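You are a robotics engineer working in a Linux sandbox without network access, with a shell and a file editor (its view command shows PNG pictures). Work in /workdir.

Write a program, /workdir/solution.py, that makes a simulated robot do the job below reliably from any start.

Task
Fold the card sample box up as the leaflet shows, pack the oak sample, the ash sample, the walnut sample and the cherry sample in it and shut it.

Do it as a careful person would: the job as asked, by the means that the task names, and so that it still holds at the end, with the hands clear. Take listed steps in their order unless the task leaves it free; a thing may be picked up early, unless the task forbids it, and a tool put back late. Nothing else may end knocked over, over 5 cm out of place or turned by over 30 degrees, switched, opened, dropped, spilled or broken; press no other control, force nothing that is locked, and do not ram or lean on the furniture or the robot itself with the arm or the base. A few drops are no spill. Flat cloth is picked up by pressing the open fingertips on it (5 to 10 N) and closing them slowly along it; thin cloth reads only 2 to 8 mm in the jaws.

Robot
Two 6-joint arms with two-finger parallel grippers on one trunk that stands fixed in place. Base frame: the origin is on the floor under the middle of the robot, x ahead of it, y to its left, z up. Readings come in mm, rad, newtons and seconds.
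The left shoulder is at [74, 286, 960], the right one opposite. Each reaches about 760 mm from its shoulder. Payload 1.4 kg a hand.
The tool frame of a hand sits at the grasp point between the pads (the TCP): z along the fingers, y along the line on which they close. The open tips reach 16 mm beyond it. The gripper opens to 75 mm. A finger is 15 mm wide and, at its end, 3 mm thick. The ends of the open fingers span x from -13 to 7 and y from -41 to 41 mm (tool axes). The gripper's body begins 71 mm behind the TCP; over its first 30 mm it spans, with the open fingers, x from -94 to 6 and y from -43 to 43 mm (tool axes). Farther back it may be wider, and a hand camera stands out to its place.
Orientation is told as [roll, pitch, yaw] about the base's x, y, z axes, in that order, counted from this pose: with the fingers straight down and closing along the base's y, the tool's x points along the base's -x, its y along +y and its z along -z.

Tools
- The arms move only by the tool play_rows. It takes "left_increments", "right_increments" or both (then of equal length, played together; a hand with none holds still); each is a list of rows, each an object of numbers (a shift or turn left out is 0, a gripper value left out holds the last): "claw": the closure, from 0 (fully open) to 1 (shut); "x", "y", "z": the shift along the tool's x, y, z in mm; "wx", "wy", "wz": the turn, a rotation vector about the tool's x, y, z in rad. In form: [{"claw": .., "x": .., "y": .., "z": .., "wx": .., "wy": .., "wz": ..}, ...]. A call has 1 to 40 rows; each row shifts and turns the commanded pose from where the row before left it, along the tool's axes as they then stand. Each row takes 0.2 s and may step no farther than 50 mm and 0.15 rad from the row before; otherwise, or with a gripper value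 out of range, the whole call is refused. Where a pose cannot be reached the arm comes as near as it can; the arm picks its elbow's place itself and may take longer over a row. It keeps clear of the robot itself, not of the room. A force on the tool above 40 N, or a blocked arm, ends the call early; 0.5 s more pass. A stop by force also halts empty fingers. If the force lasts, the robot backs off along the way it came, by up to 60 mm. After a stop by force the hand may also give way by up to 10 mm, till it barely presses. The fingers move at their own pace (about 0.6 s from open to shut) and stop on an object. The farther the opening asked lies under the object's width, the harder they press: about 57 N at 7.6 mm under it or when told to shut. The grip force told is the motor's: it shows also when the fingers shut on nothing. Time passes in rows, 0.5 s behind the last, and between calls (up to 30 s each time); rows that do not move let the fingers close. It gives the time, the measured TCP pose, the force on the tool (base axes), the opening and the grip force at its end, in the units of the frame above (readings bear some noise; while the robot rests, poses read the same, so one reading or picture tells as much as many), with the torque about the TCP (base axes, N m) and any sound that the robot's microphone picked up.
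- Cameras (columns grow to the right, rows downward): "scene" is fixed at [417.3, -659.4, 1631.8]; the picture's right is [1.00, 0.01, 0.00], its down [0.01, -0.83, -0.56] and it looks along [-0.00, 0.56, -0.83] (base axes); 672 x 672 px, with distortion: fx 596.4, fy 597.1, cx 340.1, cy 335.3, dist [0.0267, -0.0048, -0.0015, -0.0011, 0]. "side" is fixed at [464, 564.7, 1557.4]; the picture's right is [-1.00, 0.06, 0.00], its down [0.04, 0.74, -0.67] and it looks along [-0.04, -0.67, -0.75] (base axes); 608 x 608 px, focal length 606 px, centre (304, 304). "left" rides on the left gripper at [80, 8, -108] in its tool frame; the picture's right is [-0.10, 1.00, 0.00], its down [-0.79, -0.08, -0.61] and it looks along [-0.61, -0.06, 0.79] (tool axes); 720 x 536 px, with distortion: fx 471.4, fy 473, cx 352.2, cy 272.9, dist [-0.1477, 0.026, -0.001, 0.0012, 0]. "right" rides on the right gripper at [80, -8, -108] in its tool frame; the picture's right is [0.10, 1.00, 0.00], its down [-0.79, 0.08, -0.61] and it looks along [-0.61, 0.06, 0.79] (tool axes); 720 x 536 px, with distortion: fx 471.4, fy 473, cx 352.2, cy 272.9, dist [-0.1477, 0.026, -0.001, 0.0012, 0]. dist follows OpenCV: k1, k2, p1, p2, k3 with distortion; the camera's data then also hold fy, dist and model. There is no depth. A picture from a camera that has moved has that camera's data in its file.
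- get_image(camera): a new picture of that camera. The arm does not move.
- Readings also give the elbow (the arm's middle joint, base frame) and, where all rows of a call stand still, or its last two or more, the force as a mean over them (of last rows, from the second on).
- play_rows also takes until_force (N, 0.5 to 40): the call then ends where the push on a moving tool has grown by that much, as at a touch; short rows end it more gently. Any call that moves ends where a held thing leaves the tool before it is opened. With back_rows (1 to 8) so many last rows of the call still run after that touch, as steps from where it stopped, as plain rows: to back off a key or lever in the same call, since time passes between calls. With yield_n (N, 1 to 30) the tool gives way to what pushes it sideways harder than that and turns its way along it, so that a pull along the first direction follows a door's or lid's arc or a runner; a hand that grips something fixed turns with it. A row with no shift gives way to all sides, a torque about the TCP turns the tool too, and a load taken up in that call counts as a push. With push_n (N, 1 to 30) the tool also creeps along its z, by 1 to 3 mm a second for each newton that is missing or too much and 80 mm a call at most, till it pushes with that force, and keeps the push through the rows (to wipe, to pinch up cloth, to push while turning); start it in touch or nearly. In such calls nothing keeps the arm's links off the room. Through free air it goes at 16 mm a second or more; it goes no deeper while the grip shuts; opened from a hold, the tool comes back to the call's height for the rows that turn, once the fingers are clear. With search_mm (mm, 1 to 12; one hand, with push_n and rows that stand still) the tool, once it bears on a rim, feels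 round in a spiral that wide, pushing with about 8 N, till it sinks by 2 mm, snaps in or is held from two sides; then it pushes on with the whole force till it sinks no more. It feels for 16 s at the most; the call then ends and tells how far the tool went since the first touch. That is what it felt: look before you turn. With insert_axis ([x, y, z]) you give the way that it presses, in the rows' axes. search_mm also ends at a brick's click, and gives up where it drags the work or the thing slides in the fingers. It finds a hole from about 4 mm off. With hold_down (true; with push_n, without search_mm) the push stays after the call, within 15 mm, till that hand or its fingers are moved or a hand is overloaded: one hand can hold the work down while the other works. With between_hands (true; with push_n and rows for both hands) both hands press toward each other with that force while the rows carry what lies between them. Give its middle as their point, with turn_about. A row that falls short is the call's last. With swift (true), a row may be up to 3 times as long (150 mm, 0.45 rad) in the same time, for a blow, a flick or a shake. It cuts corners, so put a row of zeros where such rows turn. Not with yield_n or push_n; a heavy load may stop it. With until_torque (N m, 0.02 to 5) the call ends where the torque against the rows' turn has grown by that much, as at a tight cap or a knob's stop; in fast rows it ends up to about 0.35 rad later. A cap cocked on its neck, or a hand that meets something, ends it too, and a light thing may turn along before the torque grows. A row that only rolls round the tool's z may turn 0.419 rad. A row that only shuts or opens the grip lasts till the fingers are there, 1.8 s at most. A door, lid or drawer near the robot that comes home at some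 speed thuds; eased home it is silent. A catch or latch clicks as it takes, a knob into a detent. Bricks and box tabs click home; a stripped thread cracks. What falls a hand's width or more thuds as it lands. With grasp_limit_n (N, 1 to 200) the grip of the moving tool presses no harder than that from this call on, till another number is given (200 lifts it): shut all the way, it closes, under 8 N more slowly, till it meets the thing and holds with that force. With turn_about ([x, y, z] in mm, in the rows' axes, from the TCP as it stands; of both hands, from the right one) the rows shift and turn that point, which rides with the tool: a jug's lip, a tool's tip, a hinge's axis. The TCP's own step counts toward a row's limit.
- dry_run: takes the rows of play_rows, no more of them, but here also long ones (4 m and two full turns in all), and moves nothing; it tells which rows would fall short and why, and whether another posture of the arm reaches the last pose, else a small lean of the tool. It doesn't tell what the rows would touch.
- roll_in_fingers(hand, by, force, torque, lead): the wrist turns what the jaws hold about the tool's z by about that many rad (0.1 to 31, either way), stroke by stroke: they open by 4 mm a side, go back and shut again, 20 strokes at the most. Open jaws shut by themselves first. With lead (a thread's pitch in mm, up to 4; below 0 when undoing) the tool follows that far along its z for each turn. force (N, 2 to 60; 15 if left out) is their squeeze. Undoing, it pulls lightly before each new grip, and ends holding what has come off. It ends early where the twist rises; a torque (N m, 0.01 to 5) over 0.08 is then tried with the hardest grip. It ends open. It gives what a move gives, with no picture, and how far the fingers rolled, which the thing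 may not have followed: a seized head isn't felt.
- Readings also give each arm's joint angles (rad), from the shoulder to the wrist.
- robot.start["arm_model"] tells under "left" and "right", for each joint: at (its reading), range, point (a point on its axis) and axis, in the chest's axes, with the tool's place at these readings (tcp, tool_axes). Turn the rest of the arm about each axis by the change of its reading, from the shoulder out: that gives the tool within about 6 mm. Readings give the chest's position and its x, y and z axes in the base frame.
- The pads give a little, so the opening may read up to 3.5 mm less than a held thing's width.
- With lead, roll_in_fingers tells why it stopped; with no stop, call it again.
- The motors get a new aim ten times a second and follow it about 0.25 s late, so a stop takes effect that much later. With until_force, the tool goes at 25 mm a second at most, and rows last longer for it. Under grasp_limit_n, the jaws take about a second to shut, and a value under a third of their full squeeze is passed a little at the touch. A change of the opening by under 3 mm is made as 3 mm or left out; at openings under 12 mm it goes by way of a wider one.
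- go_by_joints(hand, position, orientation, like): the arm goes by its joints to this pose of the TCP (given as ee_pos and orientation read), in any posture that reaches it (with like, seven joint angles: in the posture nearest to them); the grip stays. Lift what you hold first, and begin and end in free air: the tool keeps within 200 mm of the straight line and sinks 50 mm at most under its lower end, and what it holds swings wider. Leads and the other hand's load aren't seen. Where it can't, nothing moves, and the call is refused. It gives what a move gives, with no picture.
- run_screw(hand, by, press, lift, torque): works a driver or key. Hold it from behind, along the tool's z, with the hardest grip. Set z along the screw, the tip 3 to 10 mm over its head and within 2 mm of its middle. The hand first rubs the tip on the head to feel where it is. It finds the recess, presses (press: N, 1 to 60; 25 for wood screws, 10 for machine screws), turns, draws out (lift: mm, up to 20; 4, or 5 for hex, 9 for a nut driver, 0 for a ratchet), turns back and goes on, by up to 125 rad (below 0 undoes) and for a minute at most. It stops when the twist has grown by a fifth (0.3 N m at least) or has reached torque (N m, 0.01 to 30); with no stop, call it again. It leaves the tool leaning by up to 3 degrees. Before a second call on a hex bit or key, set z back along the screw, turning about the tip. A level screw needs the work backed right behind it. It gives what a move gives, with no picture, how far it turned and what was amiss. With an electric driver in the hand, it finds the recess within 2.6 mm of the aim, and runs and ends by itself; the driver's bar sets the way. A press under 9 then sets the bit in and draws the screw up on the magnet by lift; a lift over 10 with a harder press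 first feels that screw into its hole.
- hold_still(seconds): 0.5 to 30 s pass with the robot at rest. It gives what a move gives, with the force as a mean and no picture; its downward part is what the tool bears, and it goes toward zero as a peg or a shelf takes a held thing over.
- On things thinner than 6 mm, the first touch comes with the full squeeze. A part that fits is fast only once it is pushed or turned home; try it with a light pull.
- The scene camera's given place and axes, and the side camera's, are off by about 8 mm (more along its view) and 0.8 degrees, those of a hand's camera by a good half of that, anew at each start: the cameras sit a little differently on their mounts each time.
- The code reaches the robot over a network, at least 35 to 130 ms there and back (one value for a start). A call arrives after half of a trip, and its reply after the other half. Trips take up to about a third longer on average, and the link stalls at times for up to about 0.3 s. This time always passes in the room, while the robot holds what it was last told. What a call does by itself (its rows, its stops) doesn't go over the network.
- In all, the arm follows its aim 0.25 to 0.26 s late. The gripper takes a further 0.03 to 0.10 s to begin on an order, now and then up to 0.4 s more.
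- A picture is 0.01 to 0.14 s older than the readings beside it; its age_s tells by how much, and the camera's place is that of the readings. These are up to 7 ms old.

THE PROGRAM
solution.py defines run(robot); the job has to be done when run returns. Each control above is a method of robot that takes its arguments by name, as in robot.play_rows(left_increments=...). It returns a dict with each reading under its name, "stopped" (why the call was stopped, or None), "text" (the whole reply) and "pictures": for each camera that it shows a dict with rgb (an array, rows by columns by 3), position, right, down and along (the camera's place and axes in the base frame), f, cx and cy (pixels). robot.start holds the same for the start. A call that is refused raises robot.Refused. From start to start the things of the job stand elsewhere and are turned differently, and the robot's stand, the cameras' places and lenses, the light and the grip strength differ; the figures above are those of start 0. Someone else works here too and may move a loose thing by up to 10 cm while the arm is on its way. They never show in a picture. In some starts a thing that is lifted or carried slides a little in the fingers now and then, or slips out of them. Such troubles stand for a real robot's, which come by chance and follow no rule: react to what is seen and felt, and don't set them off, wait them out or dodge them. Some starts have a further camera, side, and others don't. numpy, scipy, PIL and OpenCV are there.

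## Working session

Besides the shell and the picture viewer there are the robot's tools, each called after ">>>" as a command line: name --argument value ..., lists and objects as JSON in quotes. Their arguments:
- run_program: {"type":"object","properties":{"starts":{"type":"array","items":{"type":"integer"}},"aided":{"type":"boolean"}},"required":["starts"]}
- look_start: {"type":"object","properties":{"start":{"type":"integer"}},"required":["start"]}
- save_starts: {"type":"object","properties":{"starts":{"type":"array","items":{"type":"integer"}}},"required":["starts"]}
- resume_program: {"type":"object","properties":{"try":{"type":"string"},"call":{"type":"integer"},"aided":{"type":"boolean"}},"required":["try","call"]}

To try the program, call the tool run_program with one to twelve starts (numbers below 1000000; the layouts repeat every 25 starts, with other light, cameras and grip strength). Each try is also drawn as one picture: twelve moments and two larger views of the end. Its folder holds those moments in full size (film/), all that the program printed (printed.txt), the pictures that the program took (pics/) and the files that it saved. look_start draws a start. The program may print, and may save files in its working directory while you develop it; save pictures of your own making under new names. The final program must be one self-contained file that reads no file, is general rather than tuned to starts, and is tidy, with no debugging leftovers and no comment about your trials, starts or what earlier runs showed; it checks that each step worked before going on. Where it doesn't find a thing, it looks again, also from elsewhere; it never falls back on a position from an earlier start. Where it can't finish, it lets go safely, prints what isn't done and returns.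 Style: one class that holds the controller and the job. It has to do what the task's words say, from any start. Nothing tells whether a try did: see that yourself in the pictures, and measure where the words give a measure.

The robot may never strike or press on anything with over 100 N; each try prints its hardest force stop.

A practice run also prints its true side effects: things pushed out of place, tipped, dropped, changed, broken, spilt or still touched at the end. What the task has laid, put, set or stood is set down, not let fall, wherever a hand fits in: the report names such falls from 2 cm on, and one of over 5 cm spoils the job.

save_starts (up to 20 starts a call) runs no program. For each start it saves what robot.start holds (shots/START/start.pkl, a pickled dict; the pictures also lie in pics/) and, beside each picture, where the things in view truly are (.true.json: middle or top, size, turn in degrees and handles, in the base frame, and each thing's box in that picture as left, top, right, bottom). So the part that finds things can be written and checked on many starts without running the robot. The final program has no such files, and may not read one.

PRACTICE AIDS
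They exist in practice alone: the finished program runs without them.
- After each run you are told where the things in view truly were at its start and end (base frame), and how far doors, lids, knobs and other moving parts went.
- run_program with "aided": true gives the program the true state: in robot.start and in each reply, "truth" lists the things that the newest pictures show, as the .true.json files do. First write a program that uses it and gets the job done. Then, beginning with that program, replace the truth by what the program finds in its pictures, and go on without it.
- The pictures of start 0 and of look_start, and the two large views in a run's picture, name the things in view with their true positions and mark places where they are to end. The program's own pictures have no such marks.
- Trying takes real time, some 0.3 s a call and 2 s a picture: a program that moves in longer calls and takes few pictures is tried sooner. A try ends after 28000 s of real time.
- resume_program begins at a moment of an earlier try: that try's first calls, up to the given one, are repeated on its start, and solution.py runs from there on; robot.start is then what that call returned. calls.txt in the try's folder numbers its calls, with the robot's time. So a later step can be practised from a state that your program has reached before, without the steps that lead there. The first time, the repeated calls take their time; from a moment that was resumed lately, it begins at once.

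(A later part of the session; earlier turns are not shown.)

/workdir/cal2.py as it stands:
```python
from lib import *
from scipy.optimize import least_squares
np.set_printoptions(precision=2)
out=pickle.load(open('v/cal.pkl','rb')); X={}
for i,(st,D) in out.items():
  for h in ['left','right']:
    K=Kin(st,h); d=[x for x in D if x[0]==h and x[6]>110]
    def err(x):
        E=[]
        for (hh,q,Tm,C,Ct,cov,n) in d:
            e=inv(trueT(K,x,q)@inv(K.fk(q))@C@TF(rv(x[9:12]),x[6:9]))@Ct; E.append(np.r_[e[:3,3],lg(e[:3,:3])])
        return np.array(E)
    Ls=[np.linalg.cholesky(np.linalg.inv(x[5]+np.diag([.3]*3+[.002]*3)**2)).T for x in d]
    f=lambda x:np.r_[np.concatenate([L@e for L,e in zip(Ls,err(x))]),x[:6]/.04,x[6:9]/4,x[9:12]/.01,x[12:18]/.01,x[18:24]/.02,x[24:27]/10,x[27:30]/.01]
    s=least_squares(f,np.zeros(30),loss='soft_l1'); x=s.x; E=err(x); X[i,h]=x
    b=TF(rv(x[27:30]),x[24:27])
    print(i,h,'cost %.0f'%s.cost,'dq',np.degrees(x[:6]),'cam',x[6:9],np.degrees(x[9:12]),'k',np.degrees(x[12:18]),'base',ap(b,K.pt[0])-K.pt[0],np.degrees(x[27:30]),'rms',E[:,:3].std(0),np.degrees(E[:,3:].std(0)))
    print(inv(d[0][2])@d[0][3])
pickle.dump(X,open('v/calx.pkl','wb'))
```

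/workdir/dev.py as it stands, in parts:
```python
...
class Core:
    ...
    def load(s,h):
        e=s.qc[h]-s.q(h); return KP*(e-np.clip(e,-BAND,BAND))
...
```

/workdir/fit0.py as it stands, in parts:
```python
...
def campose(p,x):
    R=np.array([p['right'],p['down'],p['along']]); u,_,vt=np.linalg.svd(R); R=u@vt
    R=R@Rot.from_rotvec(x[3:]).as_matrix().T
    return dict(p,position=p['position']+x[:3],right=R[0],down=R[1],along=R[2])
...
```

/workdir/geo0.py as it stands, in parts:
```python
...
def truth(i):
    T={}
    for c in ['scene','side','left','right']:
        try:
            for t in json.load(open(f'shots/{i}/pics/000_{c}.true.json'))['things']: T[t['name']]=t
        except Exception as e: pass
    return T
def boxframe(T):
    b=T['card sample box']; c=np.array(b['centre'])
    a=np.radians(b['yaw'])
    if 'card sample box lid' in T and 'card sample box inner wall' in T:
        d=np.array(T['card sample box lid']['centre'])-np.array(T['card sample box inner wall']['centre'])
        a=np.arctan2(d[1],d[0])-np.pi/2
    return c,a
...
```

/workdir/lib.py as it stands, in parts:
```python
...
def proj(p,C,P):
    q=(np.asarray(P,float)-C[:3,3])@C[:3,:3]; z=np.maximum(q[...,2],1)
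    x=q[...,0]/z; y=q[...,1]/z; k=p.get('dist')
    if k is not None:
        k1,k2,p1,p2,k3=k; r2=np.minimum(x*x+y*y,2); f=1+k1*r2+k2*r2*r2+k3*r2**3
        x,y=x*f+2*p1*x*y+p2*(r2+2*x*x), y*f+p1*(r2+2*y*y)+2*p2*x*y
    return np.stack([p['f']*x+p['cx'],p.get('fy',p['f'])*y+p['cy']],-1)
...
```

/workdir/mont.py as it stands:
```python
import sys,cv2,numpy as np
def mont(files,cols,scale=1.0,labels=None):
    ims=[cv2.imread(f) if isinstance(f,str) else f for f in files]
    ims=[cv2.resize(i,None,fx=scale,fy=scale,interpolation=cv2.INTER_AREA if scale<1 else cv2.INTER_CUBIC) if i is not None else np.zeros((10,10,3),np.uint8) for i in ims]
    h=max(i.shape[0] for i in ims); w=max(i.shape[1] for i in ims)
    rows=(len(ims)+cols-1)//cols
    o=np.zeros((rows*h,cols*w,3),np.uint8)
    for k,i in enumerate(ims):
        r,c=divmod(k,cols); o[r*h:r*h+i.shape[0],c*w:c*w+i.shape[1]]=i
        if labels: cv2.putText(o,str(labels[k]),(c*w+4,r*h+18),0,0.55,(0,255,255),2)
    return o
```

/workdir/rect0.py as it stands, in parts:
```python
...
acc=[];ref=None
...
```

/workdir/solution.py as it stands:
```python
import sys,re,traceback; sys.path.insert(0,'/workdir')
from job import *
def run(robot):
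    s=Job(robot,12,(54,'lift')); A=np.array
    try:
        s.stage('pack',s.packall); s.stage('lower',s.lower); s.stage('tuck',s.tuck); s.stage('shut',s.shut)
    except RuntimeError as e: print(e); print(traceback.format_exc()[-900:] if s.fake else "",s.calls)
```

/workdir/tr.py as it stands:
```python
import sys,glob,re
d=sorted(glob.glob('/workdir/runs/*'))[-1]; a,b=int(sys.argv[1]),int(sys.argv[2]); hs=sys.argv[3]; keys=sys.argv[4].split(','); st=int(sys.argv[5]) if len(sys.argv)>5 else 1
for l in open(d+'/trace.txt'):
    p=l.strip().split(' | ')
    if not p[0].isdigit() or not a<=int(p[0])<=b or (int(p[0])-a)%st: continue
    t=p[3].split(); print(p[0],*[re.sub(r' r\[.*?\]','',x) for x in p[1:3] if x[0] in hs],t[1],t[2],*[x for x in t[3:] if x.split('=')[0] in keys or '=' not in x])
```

>>> resume_program --try "054_start12" --call 570 --aided true

```text
start 12: the program ran to its end; ended at 887 s after 123 calls; force stops 0; side effects: none; picture: runs/057_start12/film.png
truly, at the start (base frame, mm): card sample box middle [445.0, -132.0, 741.0], turned 14.0 degrees; oak sample middle [467.0, -399.0, 748.0], turned -169.0 degrees; card sample box inside top [445.0, -130.0, 743.0], turned 14.0 degrees; ash sample middle [367.0, -400.0, 748.0], turned 130.0 degrees; walnut sample middle [411.0, 349.0, 748.0], turned 45.0 degrees; cherry sample middle [485.0, 234.0, 748.0], turned 20.0 degrees; card sample box left side middle [333.0, -160.0, 741.0], turned to 0.0 degrees (shut 90.0, open 0.0); card sample box left front ear middle [358.0, -259.0, 741.0], turned to -0.0 degrees (shut 90.0, open 0.0); card sample box front wall middle [470.0, -229.0, 741.0], turned to -0.0 degrees (shut 90.0, open 0.0); card sample box left lid wing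 middle [294.0, 36.0, 741.0], turned to 0.0 degrees (shut 90.0, open 0.0); card sample box left back ear middle [308.0, -63.0, 741.0], turned to 0.0 degrees (shut 90.0, open 0.0); card sample box wall top middle [477.0, -256.0, 741.0], turned to -0.0 degrees (shut 90.0, open 0.0); card sample box inner wall middle [483.0, -282.0, 741.0], turned to 0.0 degrees (shut 90.0, open 0.0); card sample box lid middle [397.0, 59.0, 741.0], turned to 0.0 degrees (shut 90.0, open 0.0); card sample box back wall middle [420.0, -34.0, 741.0], turned to -0.0 degrees (shut 90.0, open 0.0); card sample box lid flap middle [374.0, 147.0, 741.0], turned to 0.0 degrees (shut 90.0, open 0.0)
truly, at the end (base frame, mm): card sample box middle [392.0, -105.0, 741.0], turned 3.0 degrees; oak sample middle [436.0, -132.0, 751.0], turned -85.0 degrees; card sample box inside top [392.0, -103.0, 743.0], turned 3.0 degrees; ash sample middle [355.0, -132.0, 751.0], turned 93.0 degrees; cherry sample middle [429.0, -70.0, 751.0], turned 90.0 degrees; card sample box wall top middle [396.0, -178.0, 790.0], turned to 89.0 degrees (shut 90.0, open 0.0); card sample box front wall middle [396.0, -182.0, 766.0], turned to 89.4 degrees (shut 90.0, open 0.0); card sample box inner wall middle [396.0, -175.0, 766.0], turned to 90.1 degrees (shut 90.0, open 0.0); card sample box lid flap middle [395.0, -170.0, 764.0], turned to 84.7 degrees (shut 90.0, open 0.0); card sample box right front ear middle [458.0, -175.0, 766.0], turned to 89.6 degrees (shut 90.0, open 0.0); card sample box lid middle [392.0, -98.0, 786.0], turned to 94.9 degrees (shut 90.0, open 0.0); card sample box left side middle [301.0, -110.0, 766.0], turned to 89.7 degrees (shut 90.0, open 0.0); card sample box back wall middle [388.0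, -27.0, 766.0], turned to 87.5 degrees (shut 90.0, open 0.0); card sample box left lid wing middle [306.0, -105.0, 768.0], turned to 92.2 degrees (shut 90.0, open 0.0); card sample box left back ear middle [324.0, -35.0, 766.0], turned to 89.4 degrees (shut 90.0, open 0.0); card sample box right side middle [484.0, -100.0, 766.0], turned to 89.7 degrees (shut 90.0, open 0.0)
truly, parts that move: card sample box left side turns from 90 (shut) to 0 (open) degrees: 0 at the start, 0 to 89.7 on the way, 89.7 at the end; card sample box left front ear turns from 90 (shut) to 0 (open) degrees: -0 at the start, -0 to -0 on the way, -0 at the end; card sample box front wall turns from 90 (shut) to 0 (open) degrees: -0 at the start, -0 to 89.4 on the way, 89.4 at the end; card sample box left lid wing turns from 90 (shut) to 0 (open) degrees: 0 at the start, 0 to 92.5 on the way, 92.2 at the end; card sample box left back ear turns from 90 (shut) to 0 (open) degrees: 0 at the start, 0 to 90 on the way, 89.4 at the end; card sample box wall top turns from 90 (shut) to 0 (open) degrees: -0 at the start, -0 to 89.3 on the way, 89 at the end; card sample box inner wall turns from 90 (shut) to 0 (open) degrees: 0 at the start, 0 to 90.1 on the way, 90.1 at the end; card sample box lid turns from 90 (shut) to 0 (open) degrees: 0 at the start, 0 to 95.1 on the way, 94.9 at the end
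oak [ 41.1 -22.7  11. ] -87.0 0
ash [-39.1 -24.7  11. ] 93.0 0
cherry [39.  33.4 11. ] 90.0 0
walnut [-39.1  38.1  11. ] 89.0 0
== pack done, call 636 
  | l e[2,-1,3] F[-0.0,0.1,-0.7] w[-1,1,-1] g66 | r e[0,0,0] F[0.7,1.0,0.0] w[0,0,0] g0 | box [-1,0,1] 3  bw=90 fw=89 iw=90 l=66 lbe=90 lff=51 rbe=90 rfe=90 rlw=96 wt=89
== lower done, call 663 
  | l e[1,-1,2] F[0.0,0.3,-0.4] w[-1,1,-1] g66 | r e[-1,-1,-1] F[0.0,0.0,1.5] w[0,0,0] g0 | box [-1,0,1] 3  bw=90 fw=89 iw=90 l=66 lbe=90 lff=51 rbe=90 rfe=90 rlw=96 wt=89
  | l e[-1,-1,-1] F[-0.2,0.4,0.8] w[-1,1,0] g66 | r e[0,2,-2] F[-0.4,1.7,-1.2] w[0,1,0] g0 | box [-1,0,1] 3  bw=90 fw=89 iw=90 l=69 lbe=90 lff=61 rbe=90 rfe=90 rlw=96 wt=89
  | l e[-1,-1,-1] F[-0.1,-0.2,1.4] w[0,0,1] g66 | r e[0,2,1] F[-0.1,2.1,-0.4] w[0,2,0] g0 | box [-1,0,1] 3  bw=90 fw=89 iw=90 l=69 lbe=90 lff=85 rbe=90 rfe=90 rlw=96 wt=89
  | l e[-1,-1,-1] F[0.4,-0.5,1.8] w[0,0,1] g66 | r e[0,-1,-1] F[0.0,2.8,0.6] w[0,2,0] g0 | box [-1,0,1] 3  bw=88 fw=89 iw=90 l=72 lbe=89 lff=107 rbe=89 rfe=90 rlw=96 wt=89
  | l e[-1,1,1] F[0.4,-2.6,-3.3] w[0,-2,-3] g66 | r e[0,0,-2] F[-0.1,2.0,2.2] w[-1,2,1] g0 | box [-1,0,1] 3  bw=88 fw=89 iw=90 l=72 lbe=90 lff=106 rbe=90 rfe=90 rlw=96 wt=89
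  | l e[-2,0,4] F[0.8,-3.6,-7.1] w[1,-3,-6] g66 | r e[0,-1,-2] F[-0.1,1.7,3.4] w[-1,2,2] g0 | box [-1,0,1] 3  bw=90 fw=89 iw=90 l=70 lbe=90 lff=108 rbe=90 rfe=90 rlw=96 wt=89
  | l e[0,0,-2] F[1.5,-4.3,-9.3] w[1,-3,-9] g66 | r e[-1,-1,-3] F[-0.2,1.7,4.0] w[0,2,4] g0 | box [-1,0,1] 3  bw=88 fw=89 iw=90 l=84 lbe=90 lff=114 rbe=90 rfe=90 rlw=96 wt=89
  | l e[1,1,-4] F[-0.2,-0.8,-3.2] w[0,-1,-5] g66 | r e[-1,0,0] F[0.5,-1.3,4.7] w[0,0,0] g0 | box [-1,0,1] 3  bw=87 iw=90 l=87 lbe=89 lff=90 llw=92 ls=89 rbe=89 rlw=96 rs=89
== tuck done, call 686 
  | l e[-2,5,-2] F[0.2,-1.8,-10.3] w[0,-1,-9] g66 | r e[-1,0,0] F[0.5,-1.3,4.6] w[0,0,0] g0 | box [-2,1,1] 3  bw=88 iw=90 l=95 lbe=90 lff=84 llw=92 ls=90 rbe=89 rlw=96 rs=90
  | l e[-4,6,-3] F[0.3,-1.8,-20.5] w[0,0,-18] g67 | r e[-1,0,0] F[0.4,-1.3,4.6] w[0,0,0] g0 | box [-2,1,1] 3  bw=88 iw=90 l=95 lbe=90 lff=84 llw=92 ls=90 rbe=89 rlw=96 rs=90
shut |  | box [-2,1,1] 3  bw=88 fw=89 iw=90 l=95 lbe=89 lff=85 llw=92 ls=90 rfe=90 wt=89
shut |  | box [-2,1,1] 3  bw=88 fw=89 iw=90 l=95 lbe=89 lff=85 llw=92 ls=90 rfe=90 rs=90 wt=89
== shut done, call 693
```

```bash
cd /workdir
python3 - <<'E'
import cv2,glob
from mont import mont
f=sorted(glob.glob('runs/057_start12/pics/*.png'))[-3:]
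ims=[cv2.imread(x) for x in f]
cv2.imwrite('v/a.png',mont([ims[0][230:500,200:500],ims[1][230:500,200:500],ims[2][220:490,150:450]],3,1.6))
E
```

```text
(no output)
```

View /workdir/v/a.png

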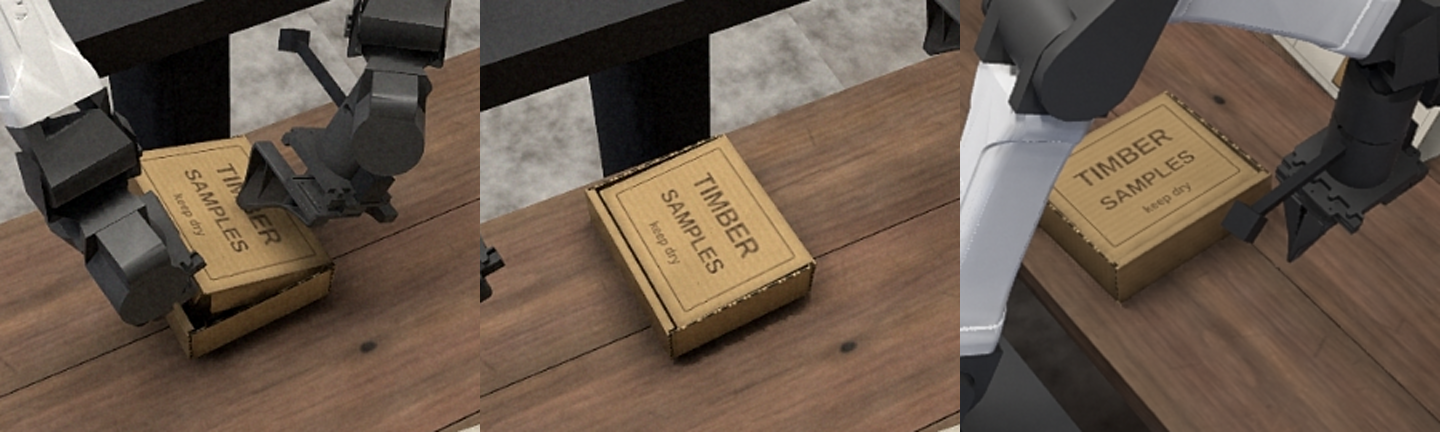

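```bash
cd /workdir && python3 - <<'E'
import cv2,pickle,numpy as np,geo0
from mont import mont
ims=[]
for i in range(25):
    st=pickle.load(open(f'shots/{i}/start.pkl','rb')); p=st['pictures']['scene']; ims.append(p['rgb'][...,::-1].copy())
    T=geo0.truth(i)
    if i<4: print(i,list(st['pictures']),p['rgb'].shape,np.round(p['position']),round(p['f']),[k for k in p if k!='rgb'])
print({tuple(sorted(n for n in geo0.truth(i) if not n.startswith('card'))) for i in range(25)},{geo0.truth(i)['card sample box']['centre'][2] for i in range(25)},sum('side' in pickle.load(open(f'shots/{i}/start.pkl','rb'))['pictures'] for i in range(25)))
cv2.imwrite('v/a.png',mont([cv2.resize(x,(300,300),interpolation=cv2.INTER_AREA) for x in ims],5,1,list(range(25))))
E
```

```text
0 ['scene', 'right', 'left', 'side'] (672, 672, 3) [ 417. -659. 1632.] 596 ['position', 'right', 'down', 'along', 'f', 'cx', 'cy', 'fy', 'dist', 'model', 'age_s']
1 ['scene', 'right', 'left', 'side'] (672, 672, 3) [ 132. -840. 1801.] 890 ['position', 'right', 'down', 'along', 'f', 'cx', 'cy', 'fy', 'dist', 'model', 'age_s']
2 ['scene', 'right', 'left', 'side'] (672, 672, 3) [ 838. -895. 1875.] 898 ['position', 'right', 'down', 'along', 'f', 'cx', 'cy', 'fy', 'dist', 'model', 'age_s']
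3 ['scene', 'right', 'left', 'side'] (672, 672, 3) [ 156. -689. 1449.] 733 ['position', 'right', 'down', 'along', 'f', 'cx', 'cy', 'fy', 'dist', 'model', 'age_s']
{('ash sample', 'cherry sample', 'oak sample', 'walnut sample')} {741.0} 25
```

View /workdir/v/a.png

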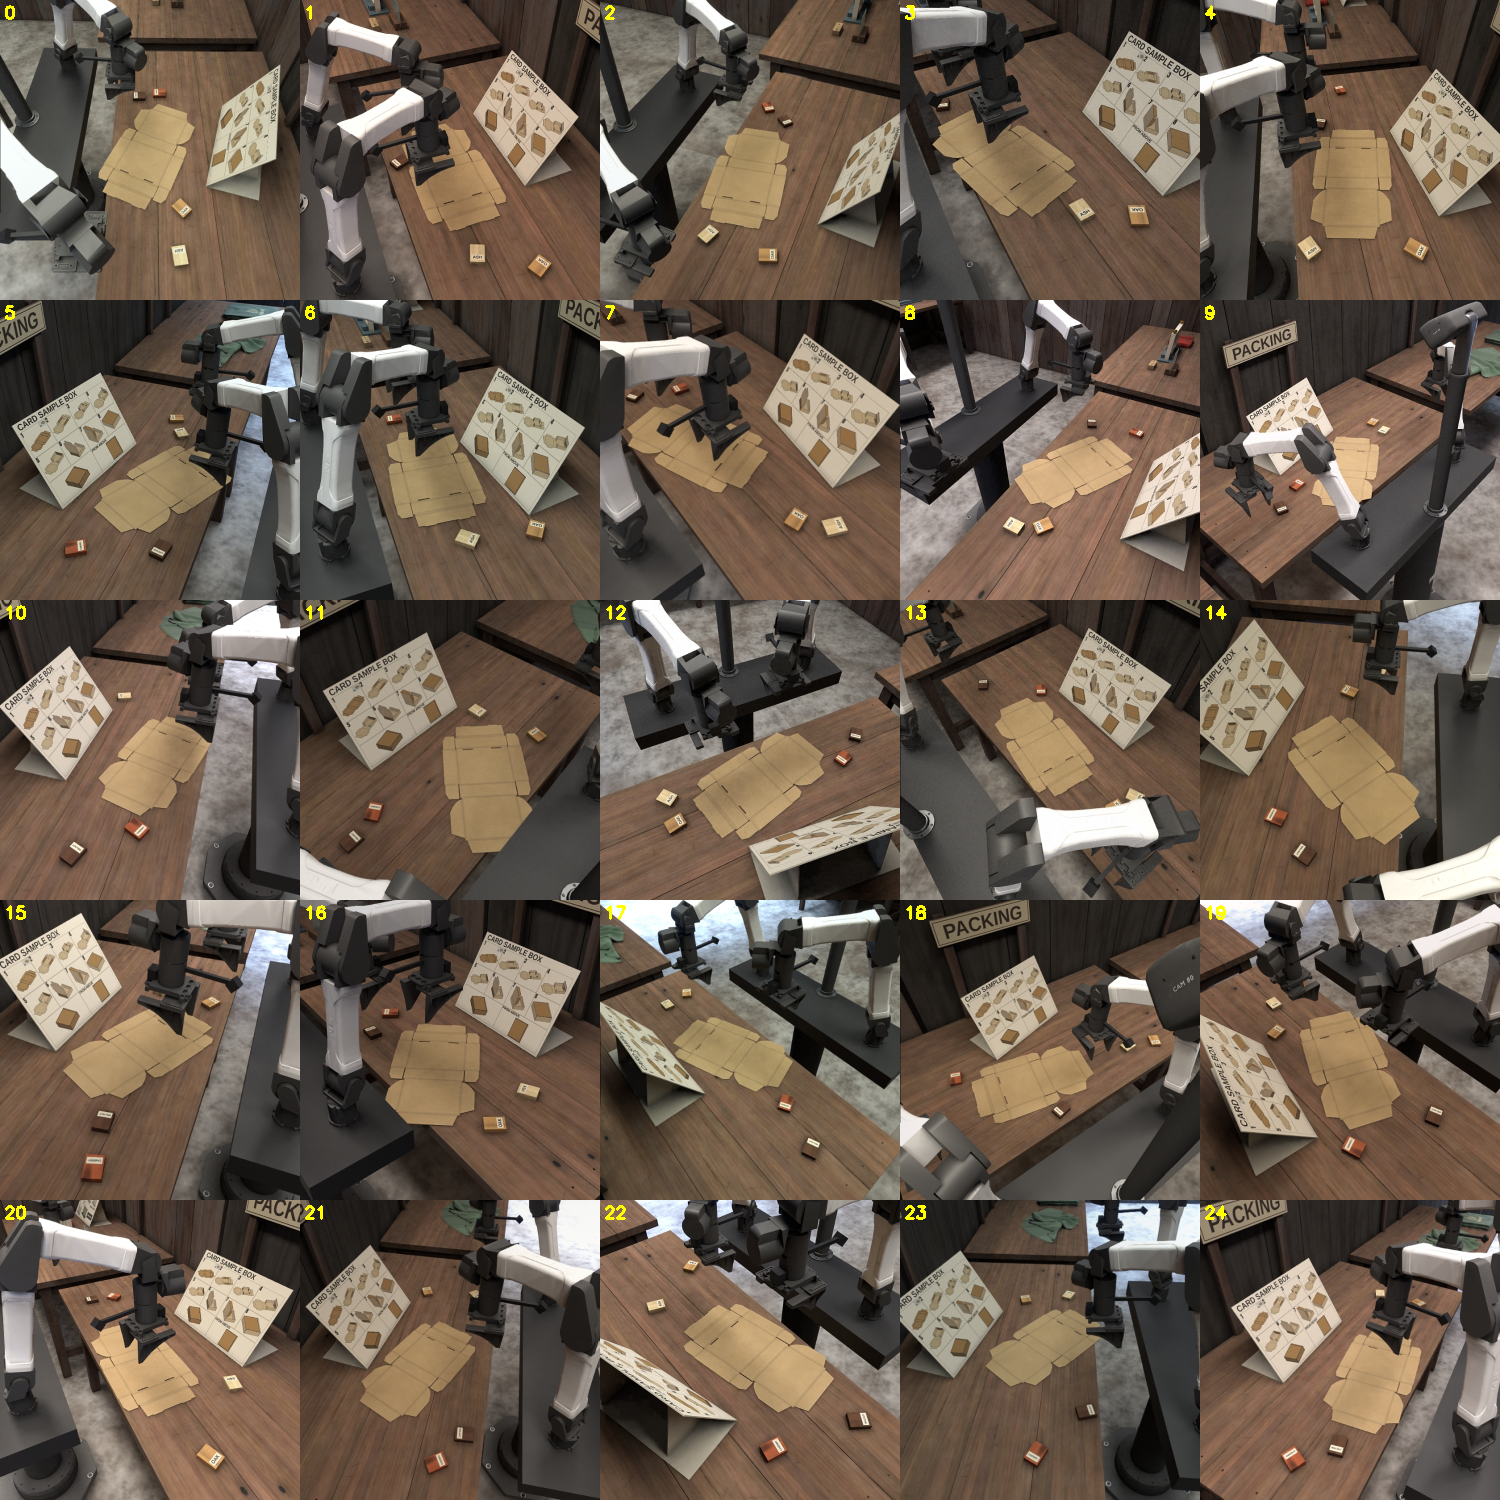

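```bash
cd /workdir && python3 cal2.py | grep -v '^ *\[' ; ls runs | head -8 | tr '\n' ' '; grep -n "def run" -A28 runs/004_start1/solution.py | cut -c1-200 | head -40; python3 - <<'E'
import pickle,numpy as np
np.set_printoptions(precision=1,suppress=True,linewidth=170)
for i in range(0,25,3):
    st=pickle.load(open(f'shots/{i}/start.pkl','rb'))
    print(i,np.array(st['chest position']),np.array(st['chest axes'])[0]*100,np.array(st['left_ee_pos']),np.array(st['right_ee_pos']),st['arm_model']['left']['point'][0],st['pictures']['left']['rgb'].shape,round(st['pictures']['left']['f']))
E
```

```text
1 left cost 111 dq [ 0.06  0.62 -0.86  1.24  0.28 -2.  ] cam [-2.78  1.36 -0.56] [ 0.05 -0.08  0.23] k [-0.    0.01  0.03  0.53  1.12  0.07] base [ 3.2   0.13 -2.24] [ 0.15 -0.46 -0.12] rms [1.12 1.9  0.99] [0.34 0.13 0.22]
1 right cost 81 dq [-0.22 -1.06 -0.21 -3.6  -0.8   3.22] cam [-0.41 -1.66  1.9 ] [-0.67 -0.38 -0.05] k [0.   0.12 0.23 0.48 0.46 0.13] base [-9.15 -3.31  0.67] [-0.53 -0.98  0.05] rms [0.78 0.7  1.11] [0.15 0.18 0.1 ]
12 left cost 63 dq [-0.36  0.07 -0.86  0.49 -1.2  -0.43] cam [ 0.75 -5.38 -3.22] [ 0.18 -0.06 -0.1 ] k [-0.    0.04  0.14  0.47  0.77  0.08] base [3.01 1.47 0.09] [ 0.39 -0.45 -0.08] rms [0.92 0.82 0.52] [0.13 0.13 0.09]
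12 right cost 77 dq [ 0.14 -0.2  -0.74 -3.08  0.22 -1.15] cam [-4.86 -3.09 -7.07] [ 0.2  -0.37 -0.14] k [0.   0.04 0.16 0.63 0.69 0.01] base [-13.27   0.21  -0.07] [ 0.03 -0.54 -0.06] rms [1.28 0.55 0.7 ] [0.1  0.19 0.1 ]
003_start0 004_start1 004_start12 005_start1 006_start1 007_start1 008_start1 009_start1 3:def run(robot):
4-    d=Dev(robot); d.note(robot.start); B=d.box(); rs=np.random.RandomState(1)
5-    park={'left':tool([260,400,1000]),'right':tool([260,-400,1000])}
6-    for h in park: d.goto(h,park[h])
7-    d.pic('scene')
8-    for h in park:
9-        n=0
10-        while n<24:
11-            p=ap(B,[rs.uniform(-100,90),rs.uniform(-120,200),rs.uniform(50,190)])
12-            z=[rs.uniform(-.5,.4),rs.uniform(-.7,.7),-1]; a=rs.uniform(-1.5,1.5)
13-            G=tool(p,z,[-np.cos(a),-np.sin(a),0])
14-            q,e=d.kin[h].ik(G)
15-            if e>.1 or p[0]>560: continue
16-            c=ap(G,[80,0,-108]); v=G[:3,:3]@[-.45,0,.9]; w=ap(inv(B),c+v*(743-c[2])/v[2])
17-            if abs(w[0])>130 or not -170<w[1]<290 or v[2]>-.6: continue
18-            up=lambda T:TF(T[:3,:3],[T[0,3],T[1,3],max(T[2,3],880)])
19-            try: d.goto(h,up(d.cmd[h])); d.goto(h,up(G))
20-            except robot.Refused as e: print(e); continue
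21-            d.play({h:[G]}); d.pic(h); n+=1
22-            if n%4==0:
23-                d.play({h:[None,None,None]}); d.pic(h); d.note(robot.hold_still(seconds=1)); d.pic(h)
24-        d.goto(h,up(d.cmd[h])); d.goto(h,park[h])
25-    d.save()
0 [  0.1  -0.1 959.9] [100.  -0.   0.] [267.6  54.5 953.3] [ 226.5 -504.1  986. ] [60.0, 300.0, -40.9] (536, 720, 3) 471
3 [  0.1   0.1 960.1] [100.  -0.   0.] [297.8 150.  973.8] [ 316.7 -105.8  952.1] [60.0, 300.0, -40.9] (536, 720, 3) 471
6 [ -0.1   0.1 960. ] [100.  -0.   0.] [ 311.   124.8 1000.5] [ 314.2 -109.2  975.1] [60.0, 300.0, -40.9] (536, 720, 3) 471
9 [  0.1  -0.2 959.8] [100.  -0.   0.] [364.3 471.  952. ] [ 284.  -571.9  953.5] [60.0, 300.0, -40.9] (536, 720, 3) 471
12 [ -0.1  -0.  960. ] [100.  -0.   0.] [266.7  54.9 992.7] [ 332.5 -210.3  951.8] [60.0, 300.0, -40.9] (536, 720, 3) 471
15 [  0.    0.  960.1] [100.  -0.   0.] [324.  218.9 997.1] [ 254.4  -95.9 1003.3] [60.0, 300.0, -40.9] (536, 720, 3) 471
18 [ -0.1  -0.  960. ] [100.  -0.   0.] [294.1 407.4 951.3] [ 328.9 -217.3  952.8] [60.0, 300.0, -40.9] (536, 720, 3) 471
21 [  0.   -0.  960.1] [100.  -0.   0.] [ 261.    89.9 1010.8] [ 307.5 -543.9  955. ] [60.0, 300.0, -40.9] (536, 720, 3) 471
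24 [ -0.1  -0.2 960. ] [100.  -0.   0.] [310.5 129.6 981.9] [ 321.4 -536.1  953.9] [60.0, 300.0, -40.9] (536, 720, 3) 471
```

```bash
cd /workdir && cat rect0.py; python3 - <<'E'
import cv2,pickle,numpy as np,geo0,fit0,fit1
from mont import mont
ims=[]
X,Y=np.meshgrid(np.arange(900,100,-4.),np.arange(700,-700,-4.),indexing='ij')
for i in range(25):
    st=pickle.load(open(f'shots/{i}/start.pkl','rb')); c,a=geo0.boxframe(geo0.truth(i)); acc=[]
    for cam in('scene','side'):
        p=st['pictures'][cam]; x,r,ok=fit0.fit(p,c,a,fit1.S); q=fit0.campose(p,x) if ok.mean()>.4 else p
        uv=geo0.proj(q,np.stack([X,Y,0*X+740],-1)).astype(np.float32); im=cv2.remap(cv2.GaussianBlur(p['rgb'],(0,0),.8),uv[...,0],uv[...,1],1).astype(float)
        w=np.exp(-((np.log((im[...,0]+5)/(im[...,2]+5))-.55)/.3)**2)+.02; acc.append((im,w*(im.sum(2)>0)+1e-6))
    o=(sum(i_*w[...,None] for i_,w in acc)/sum(w for _,w in acc)[...,None]).astype(np.uint8)[...,::-1].copy()
    P=np.array(fit1.H); P=np.r_[P,P[::-1]*[-1,1]]; sg=-1 if i in(4,8,16,18) else 1; b=np.radians(3); P=P@np.array([[np.cos(b),np.sin(b)],[-np.sin(b),np.cos(b)]])+[385,-115]; P[:,1]*=sg
    cv2.polylines(o,[np.c_[(700-P[:,1])/4,(900-P[:,0])/4].astype(np.int32)],1,(0,255,0),1)
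    for x in(200,300,600): cv2.line(o,(0,int((900-x)/4)),(12,int((900-x)/4)),(255,255,0),1)
    ims.append(o)
cv2.imwrite('v/a.png',mont(ims,5,1,list(range(25))))
E
```

```text
from geo0 import *
from mont import *
acc=[];ref=None
S=3.0
X,Y=np.meshgrid(np.arange(-210,330,1/S),np.arange(-160,160,1/S))
def rect(i,cam):
    T=truth(i); c,a=boxframe(T)
    p=pickle.load(open(f'shots/{i}/start.pkl','rb'))['pictures'][cam]
    u=Y; v=X
    P=np.stack([c[0]+u*np.cos(a)-v*np.sin(a),c[1]+u*np.sin(a)+v*np.cos(a),np.full_like(u,743)],-1)
    uv=proj(p,P).astype(np.float32)
    return cv2.remap(p['rgb'][...,::-1],uv[...,0],uv[...,1],cv2.INTER_CUBIC)
ims=[rect(i,c) for i,c in [(12,'scene'),(14,'scene'),(0,'side'),(0,'scene')]]
cv2.imwrite('v/a.png',mont(ims,2,0.6))
```

View /workdir/v/a.png

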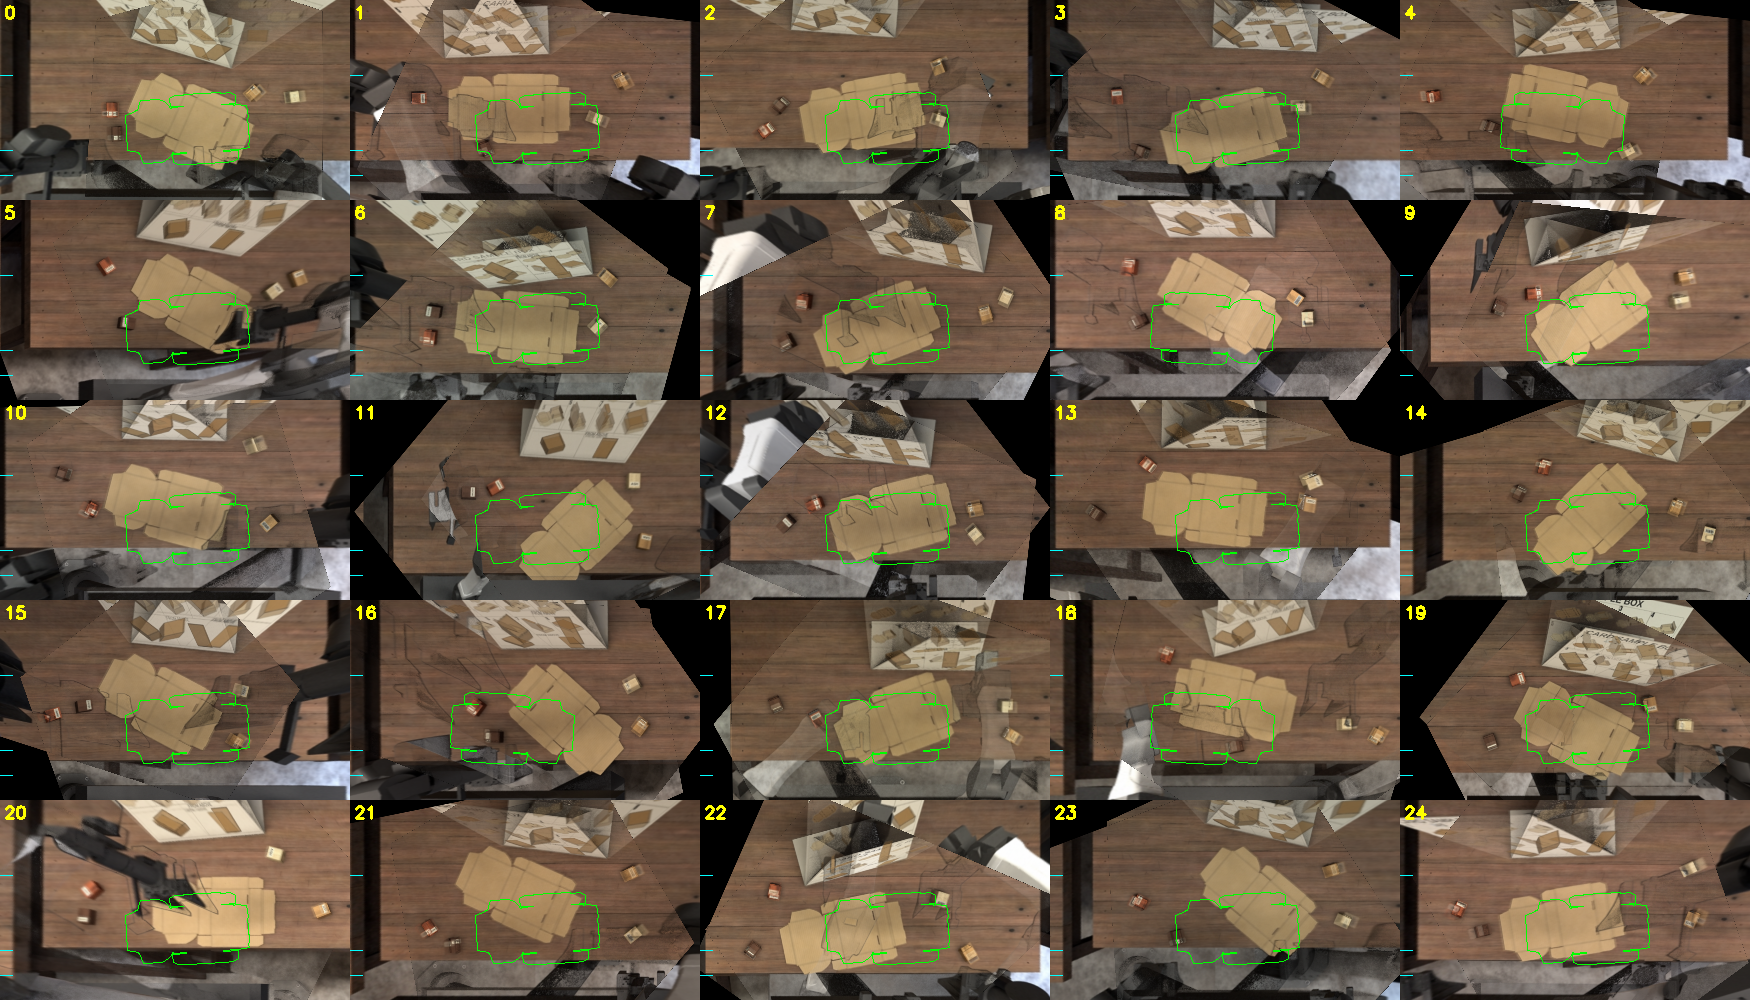

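```bash
cd /workdir
python3 - <<'E'
import cv2,glob,numpy as np
from mont import mont
f=[sorted(glob.glob('runs/%03d_start12/pics/*%s.png'%(n,c)))[k] for n,c,k in[(57,'scene',1),(57,'side',-1),(45,'scene',-1)]]+[sorted(glob.glob('runs/04[6-9]_start12/pics/*left.png'))[-1]]
ims=[];d=[]
for x,sl in zip(f,[np.s_[200:520,200:560],np.s_[200:520,130:490],np.s_[200:520,200:560],np.s_[:]]):
    im=cv2.imread(x)[sl]; im=cv2.resize(im,(450,400)); ims.append(im)
    L=np.log(cv2.GaussianBlur(im,(0,0),1).astype(np.float32)+3); b,g,r=L.transpose(2,0,1)
    d.append(cv2.applyColorMap(np.clip((2*g-b-r+.25)*330,0,255).astype(np.uint8),cv2.COLORMAP_TURBO))
cv2.imwrite('v/a.png',mont(ims+d,4,.9))
E
```

```text
(no output)
```

View /workdir/v/a.png

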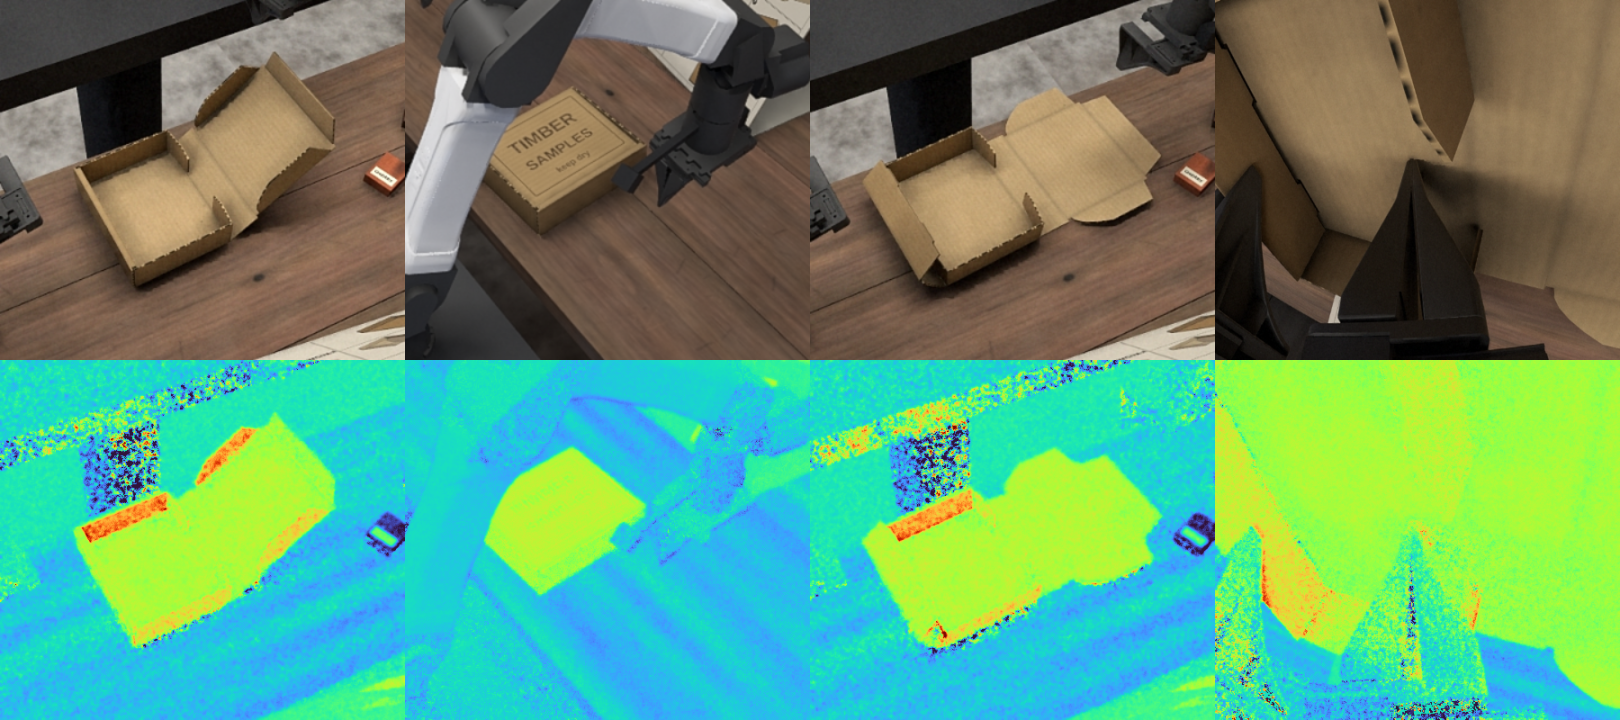

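```bash
cd /workdir
sed -i 's|d=sorted(glob.glob(./workdir/runs/\*.))\[-1\]|import os; d=sorted(glob.glob("/workdir/runs/"+os.environ.get("RUN","")+"*"))[-1]|' tr.py; RUN=045 python3 tr.py 321 366 r fw,wt,iw,ls,rs,lfe,rfe 2 | cut -c1-150; RUN=050 python3 tr.py 372 422 r fw,wt,iw,ls,rs,lfe,rfe 3 | cut -c1-150
```

```text
321 r p[115,-45,84] e[-3,-1,-2] F[0.2,-1.2,5.3] w[0,0,0] g0 [1,-1,1] 5 lfe=74 ls=85 rfe=79 rs=82
323 r p[0,-184,10] e[-1,1,-2] F[0.3,-0.4,0.4] w[0,0,0] g0 [0,0,1] 5 iw=22 lfe=74 ls=85 rfe=79 rs=82
325 r p[0,-184,4] e[0,0,-2] F[0.6,-1.4,1.8] w[0,-1,1] g0 [0,0,1] 5 iw=22 lfe=74 ls=85 rfe=79 rs=82
327 r p[0,-184,4] e[0,0,-2] F[0.4,-1.6,2.6] w[0,-1,2] g0 [0,-1,1] 5 iw=22 lfe=74 ls=85 rfe=79 rs=82
329 r p[0,-171,4] e[1,0,3] F[0.3,0.5,0.3] w[0,-1,1] g0 [0,-1,1] 5 iw=22 lfe=74 ls=85 rfe=79 rs=82
331 r p[0,-163,25] e[0,0,1] F[-0.5,1.4,1.2] w[0,1,1] g0 [0,-1,1] 5 fw=6 iw=30 lfe=74 ls=85 rfe=79 rs=82 wt=4
333 r p[0,-154,44] e[0,1,-2] F[-0.7,0.9,2.2] w[0,1,1] g0 [0,-1,2] 5 fw=13 iw=36 lfe=74 ls=85 rfe=79 rs=82 wt=7
335 r p[0,-142,58] e[0,-2,-2] F[-0.4,0.8,1.9] w[0,0,2] g0 [0,-1,3] 5 1 fw=22 iw=36 lfe=74 ls=85 rfe=79 rs=82 wt=7
337 r p[0,-127,70] e[0,-2,0] F[-0.1,2.1,0.4] w[0,1,2] g0 [0,-1,2] 5 1 fw=35 iw=36 lfe=75 ls=82 rfe=79 rs=82 wt=8
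339 r p[0,-114,77] e[0,0,0] F[-0.1,2.3,-0.6] w[0,2,1] g0 [0,-1,2] 5 fw=48 iw=36 lfe=78 ls=79 rfe=80 rs=81 wt=8
341 r p[0,-97,76] e[2,3,5] F[-0.3,2.6,-2.4] w[0,2,0] g33 [0,-1,1] 5 fw=64 iw=36 lfe=82 ls=77 rfe=83 rs=79 wt=8
343 r p[0,-76,77] e[0,2,2] F[-0.3,1.6,-3.1] w[0,1,-2] g46 [0,-1,1] 5 fw=78 iw=39 lfe=86 ls=77 rfe=86 rs=79 wt=8
345 r p[0,-56,72] e[0,1,2] F[-0.3,0.7,-4.0] w[0,1,-3] g46 [0,-1,1] 5 fw=91 iw=42 lfe=92 ls=77 rfe=92 rs=79 wt=10
347 r p[0,-45,62] e[0,-2,0] F[-0.7,1.9,-6.6] w[0,0,-4] g46 [0,-1,1] 5 fw=93 iw=60 lfe=103 ls=77 rfe=105 rs=79 wt=15
349 r p[0,-41,53] e[0,-2,5] F[-0.7,4.6,-11.7] w[0,2,-6] g42 [0,-1,1] 5 fw=93 iw=68 lfe=105 ls=78 rfe=108 rs=78 wt=16
351 r p[0,-42,48] e[0,-2,9] F[-0.1,5.2,-13.5] w[0,2,-7] g42 [0,-1,1] 5 fw=93 iw=70 lfe=106 ls=79 rfe=107 rs=79 wt=17
353 r p[0,-43,42] e[0,-1,14] F[-0.1,4.6,-15.3] w[0,2,-7] g39 [0,-1,1] 5 fw=93 iw=72 lfe=106 ls=79 rfe=107 rs=79 wt=18
355 r p[0,-45,37] e[0,2,19] F[-0.5,3.0,-16.4] w[0,1,-7] g35 [0,-1,1] 5 fw=93 iw=73 lfe=106 ls=80 rfe=107 rs=80 wt=18
357 r p[0,-48,32] e[0,4,22] F[-0.5,1.5,-17.5] w[0,0,-7] g32 [0,-1,1] 5 fw=93 iw=75 lfe=106 ls=80 rfe=107 rs=81 wt=18
359 r p[0,-51,28] e[0,6,25] F[-0.5,-0.2,-18.6] w[0,-1,-7] g30 [0,-1,1] 5 fw=92 iw=82 lfe=105 ls=81 rfe=106 rs=81 wt=15
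361 r p[0,-73,19] e[1,9,34] F[-0.1,-0.7,-18.0] w[0,0,0] g24 [0,-1,1] 5 fw=92 iw=93 lfe=103 ls=82 rfe=104 rs=82 wt=7
363 r p[0,-73,19] e[1,1,29] F[-0.1,0.2,-15.0] w[0,0,0] g10 [0,0,1] 5 fw=90 iw=129 lfe=90 ls=86 rfe=90 rs=86 wt=16
365 r p[-20,-220,130] e[-4,0,-2] F[0.6,-0.6,5.3] w[0,0,0] g75 [0,0,1] 5 fw=53 iw=74 lfe=83 ls=84 rfe=82 rs=82
372 r p[-68,-103,65] e[0,3,1] F[0.1,0.8,-1.1] w[0,0,0] g42 [0,0,1] 5 fw=53 iw=74 lfe=83 ls=84 rs=82 wt=7
375 r p[-68,-82,70] e[0,0,0] F[-0.1,1.5,-2.0] w[0,0,-1] g39 [0,0,1] 5 fw=59 iw=74 lfe=84 ls=84 rs=82 wt=7
378 r p[-68,-54,63] e[0,-2,-3] F[-0.5,2.1,-3.5] w[0,0,-2] g39 [0,0,1] 5 fw=78 iw=88 lfe=87 ls=83 rs=81 wt=9
381 r p[-68,-46,52] e[0,-2,1] F[-0.2,1.0,-3.6] w[0,-1,-1] g39 [0,0,1] 5 fw=84 iw=94 lfe=88 ls=83 rs=81 wt=10
384 r p[-68,-47,44] e[-1,0,1] F[0.5,-0.5,-1.6] w[0,0,-3] g34 [0,0,1] 5 fw=86 iw=105 lfe=89 ls=83 rs=83 wt=11
387 r p[-68,-50,37] e[-1,0,-2] F[-0.2,-0.8,-2.6] w[0,0,-5] g28 [0,0,1] 5 fw=90 iw=120 lfe=90 ls=85 rfe=90 rs=85 wt=12
390 r p[-68,-53,33] e[-1,2,1] F[0.1,-1.4,-3.5] w[0,-1,-3] g26 [0,0,1] 5 fw=90 iw=122 lfe=90 ls=85 rfe=90 rs=85 wt=15
393 r p[-68,-61,31] e[-1,2,1] F[0.3,-0.5,-3.3] w[1,0,-3] g26 [0,0,1] 5 fw=90 iw=123 lfe=90 ls=85 rfe=90 rs=85 wt=15
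396 r p[-68,-67,29] e[0,2,2] F[0.8,-0.1,-2.3] w[1,0,-2] g27 [0,0,1] 5 fw=90 iw=125 lfe=90 ls=86 rfe=90 rs=86 wt=15
399 r p[-68,-67,27] e[1,1,1] F[0.3,-0.6,-3.7] w[0,0,-5] g26 [0,0,1] 5 fw=90 iw=126 lfe=90 ls=86 rfe=90 rs=86 wt=20
402 r p[-68,-67,26] e[0,1,6] F[-0.5,-0.8,-5.3] w[-1,-1,-6] g26 [0,0,1] 5 fw=90 iw=126 lfe=90 ls=86 rfe=90 rs=86 wt=17
405 r p[56,-67,56] e[-2,0,4] F[-1.4,-0.2,-27.0] w[0,0,-24] g26 [0,0,1] 5 fw=90 iw=126 lfe=90 ls=86 rfe=90 rs=86 wt=17
408 r p[56,-72,55] e[-1,2,7] F[-0.8,-0.9,-27.7] w[0,0,-24] g9 [0,0,1] 5 fw=91 iw=124 lfe=90 ls=88 rfe=90 rs=88 wt=53
411 r p[56,-72,55] e[0,0,6] F[-0.9,-0.6,-27.6] w[0,0,-24] g14 [0,0,1] 5 fw=89 iw=96 lfe=90 ls=88 rfe=90 rs=88 wt=74
414 r p[56,-71,55] e[-1,0,6] F[-1.0,-0.3,-27.2] w[0,0,-24] g16 [0,0,1] 5 fw=89 iw=99 lfe=90 ls=88 rfe=90 rs=88 wt=73
417 r p[56,-75,55] e[0,3,4] F[-0.8,-1.8,-27.9] w[0,0,-24] g9 [0,0,1] 4 fw=90 iw=91 lfe=90 ls=89 rfe=90 rs=89 wt=89
420 r p[-20,-220,130] e[2,-1,0] F[1.0,-0.3,3.0] w[0,0,0] g75 [0,0,2] 4 fw=89 iw=90 lfe=90 ls=89 rs=89 wt=90
```

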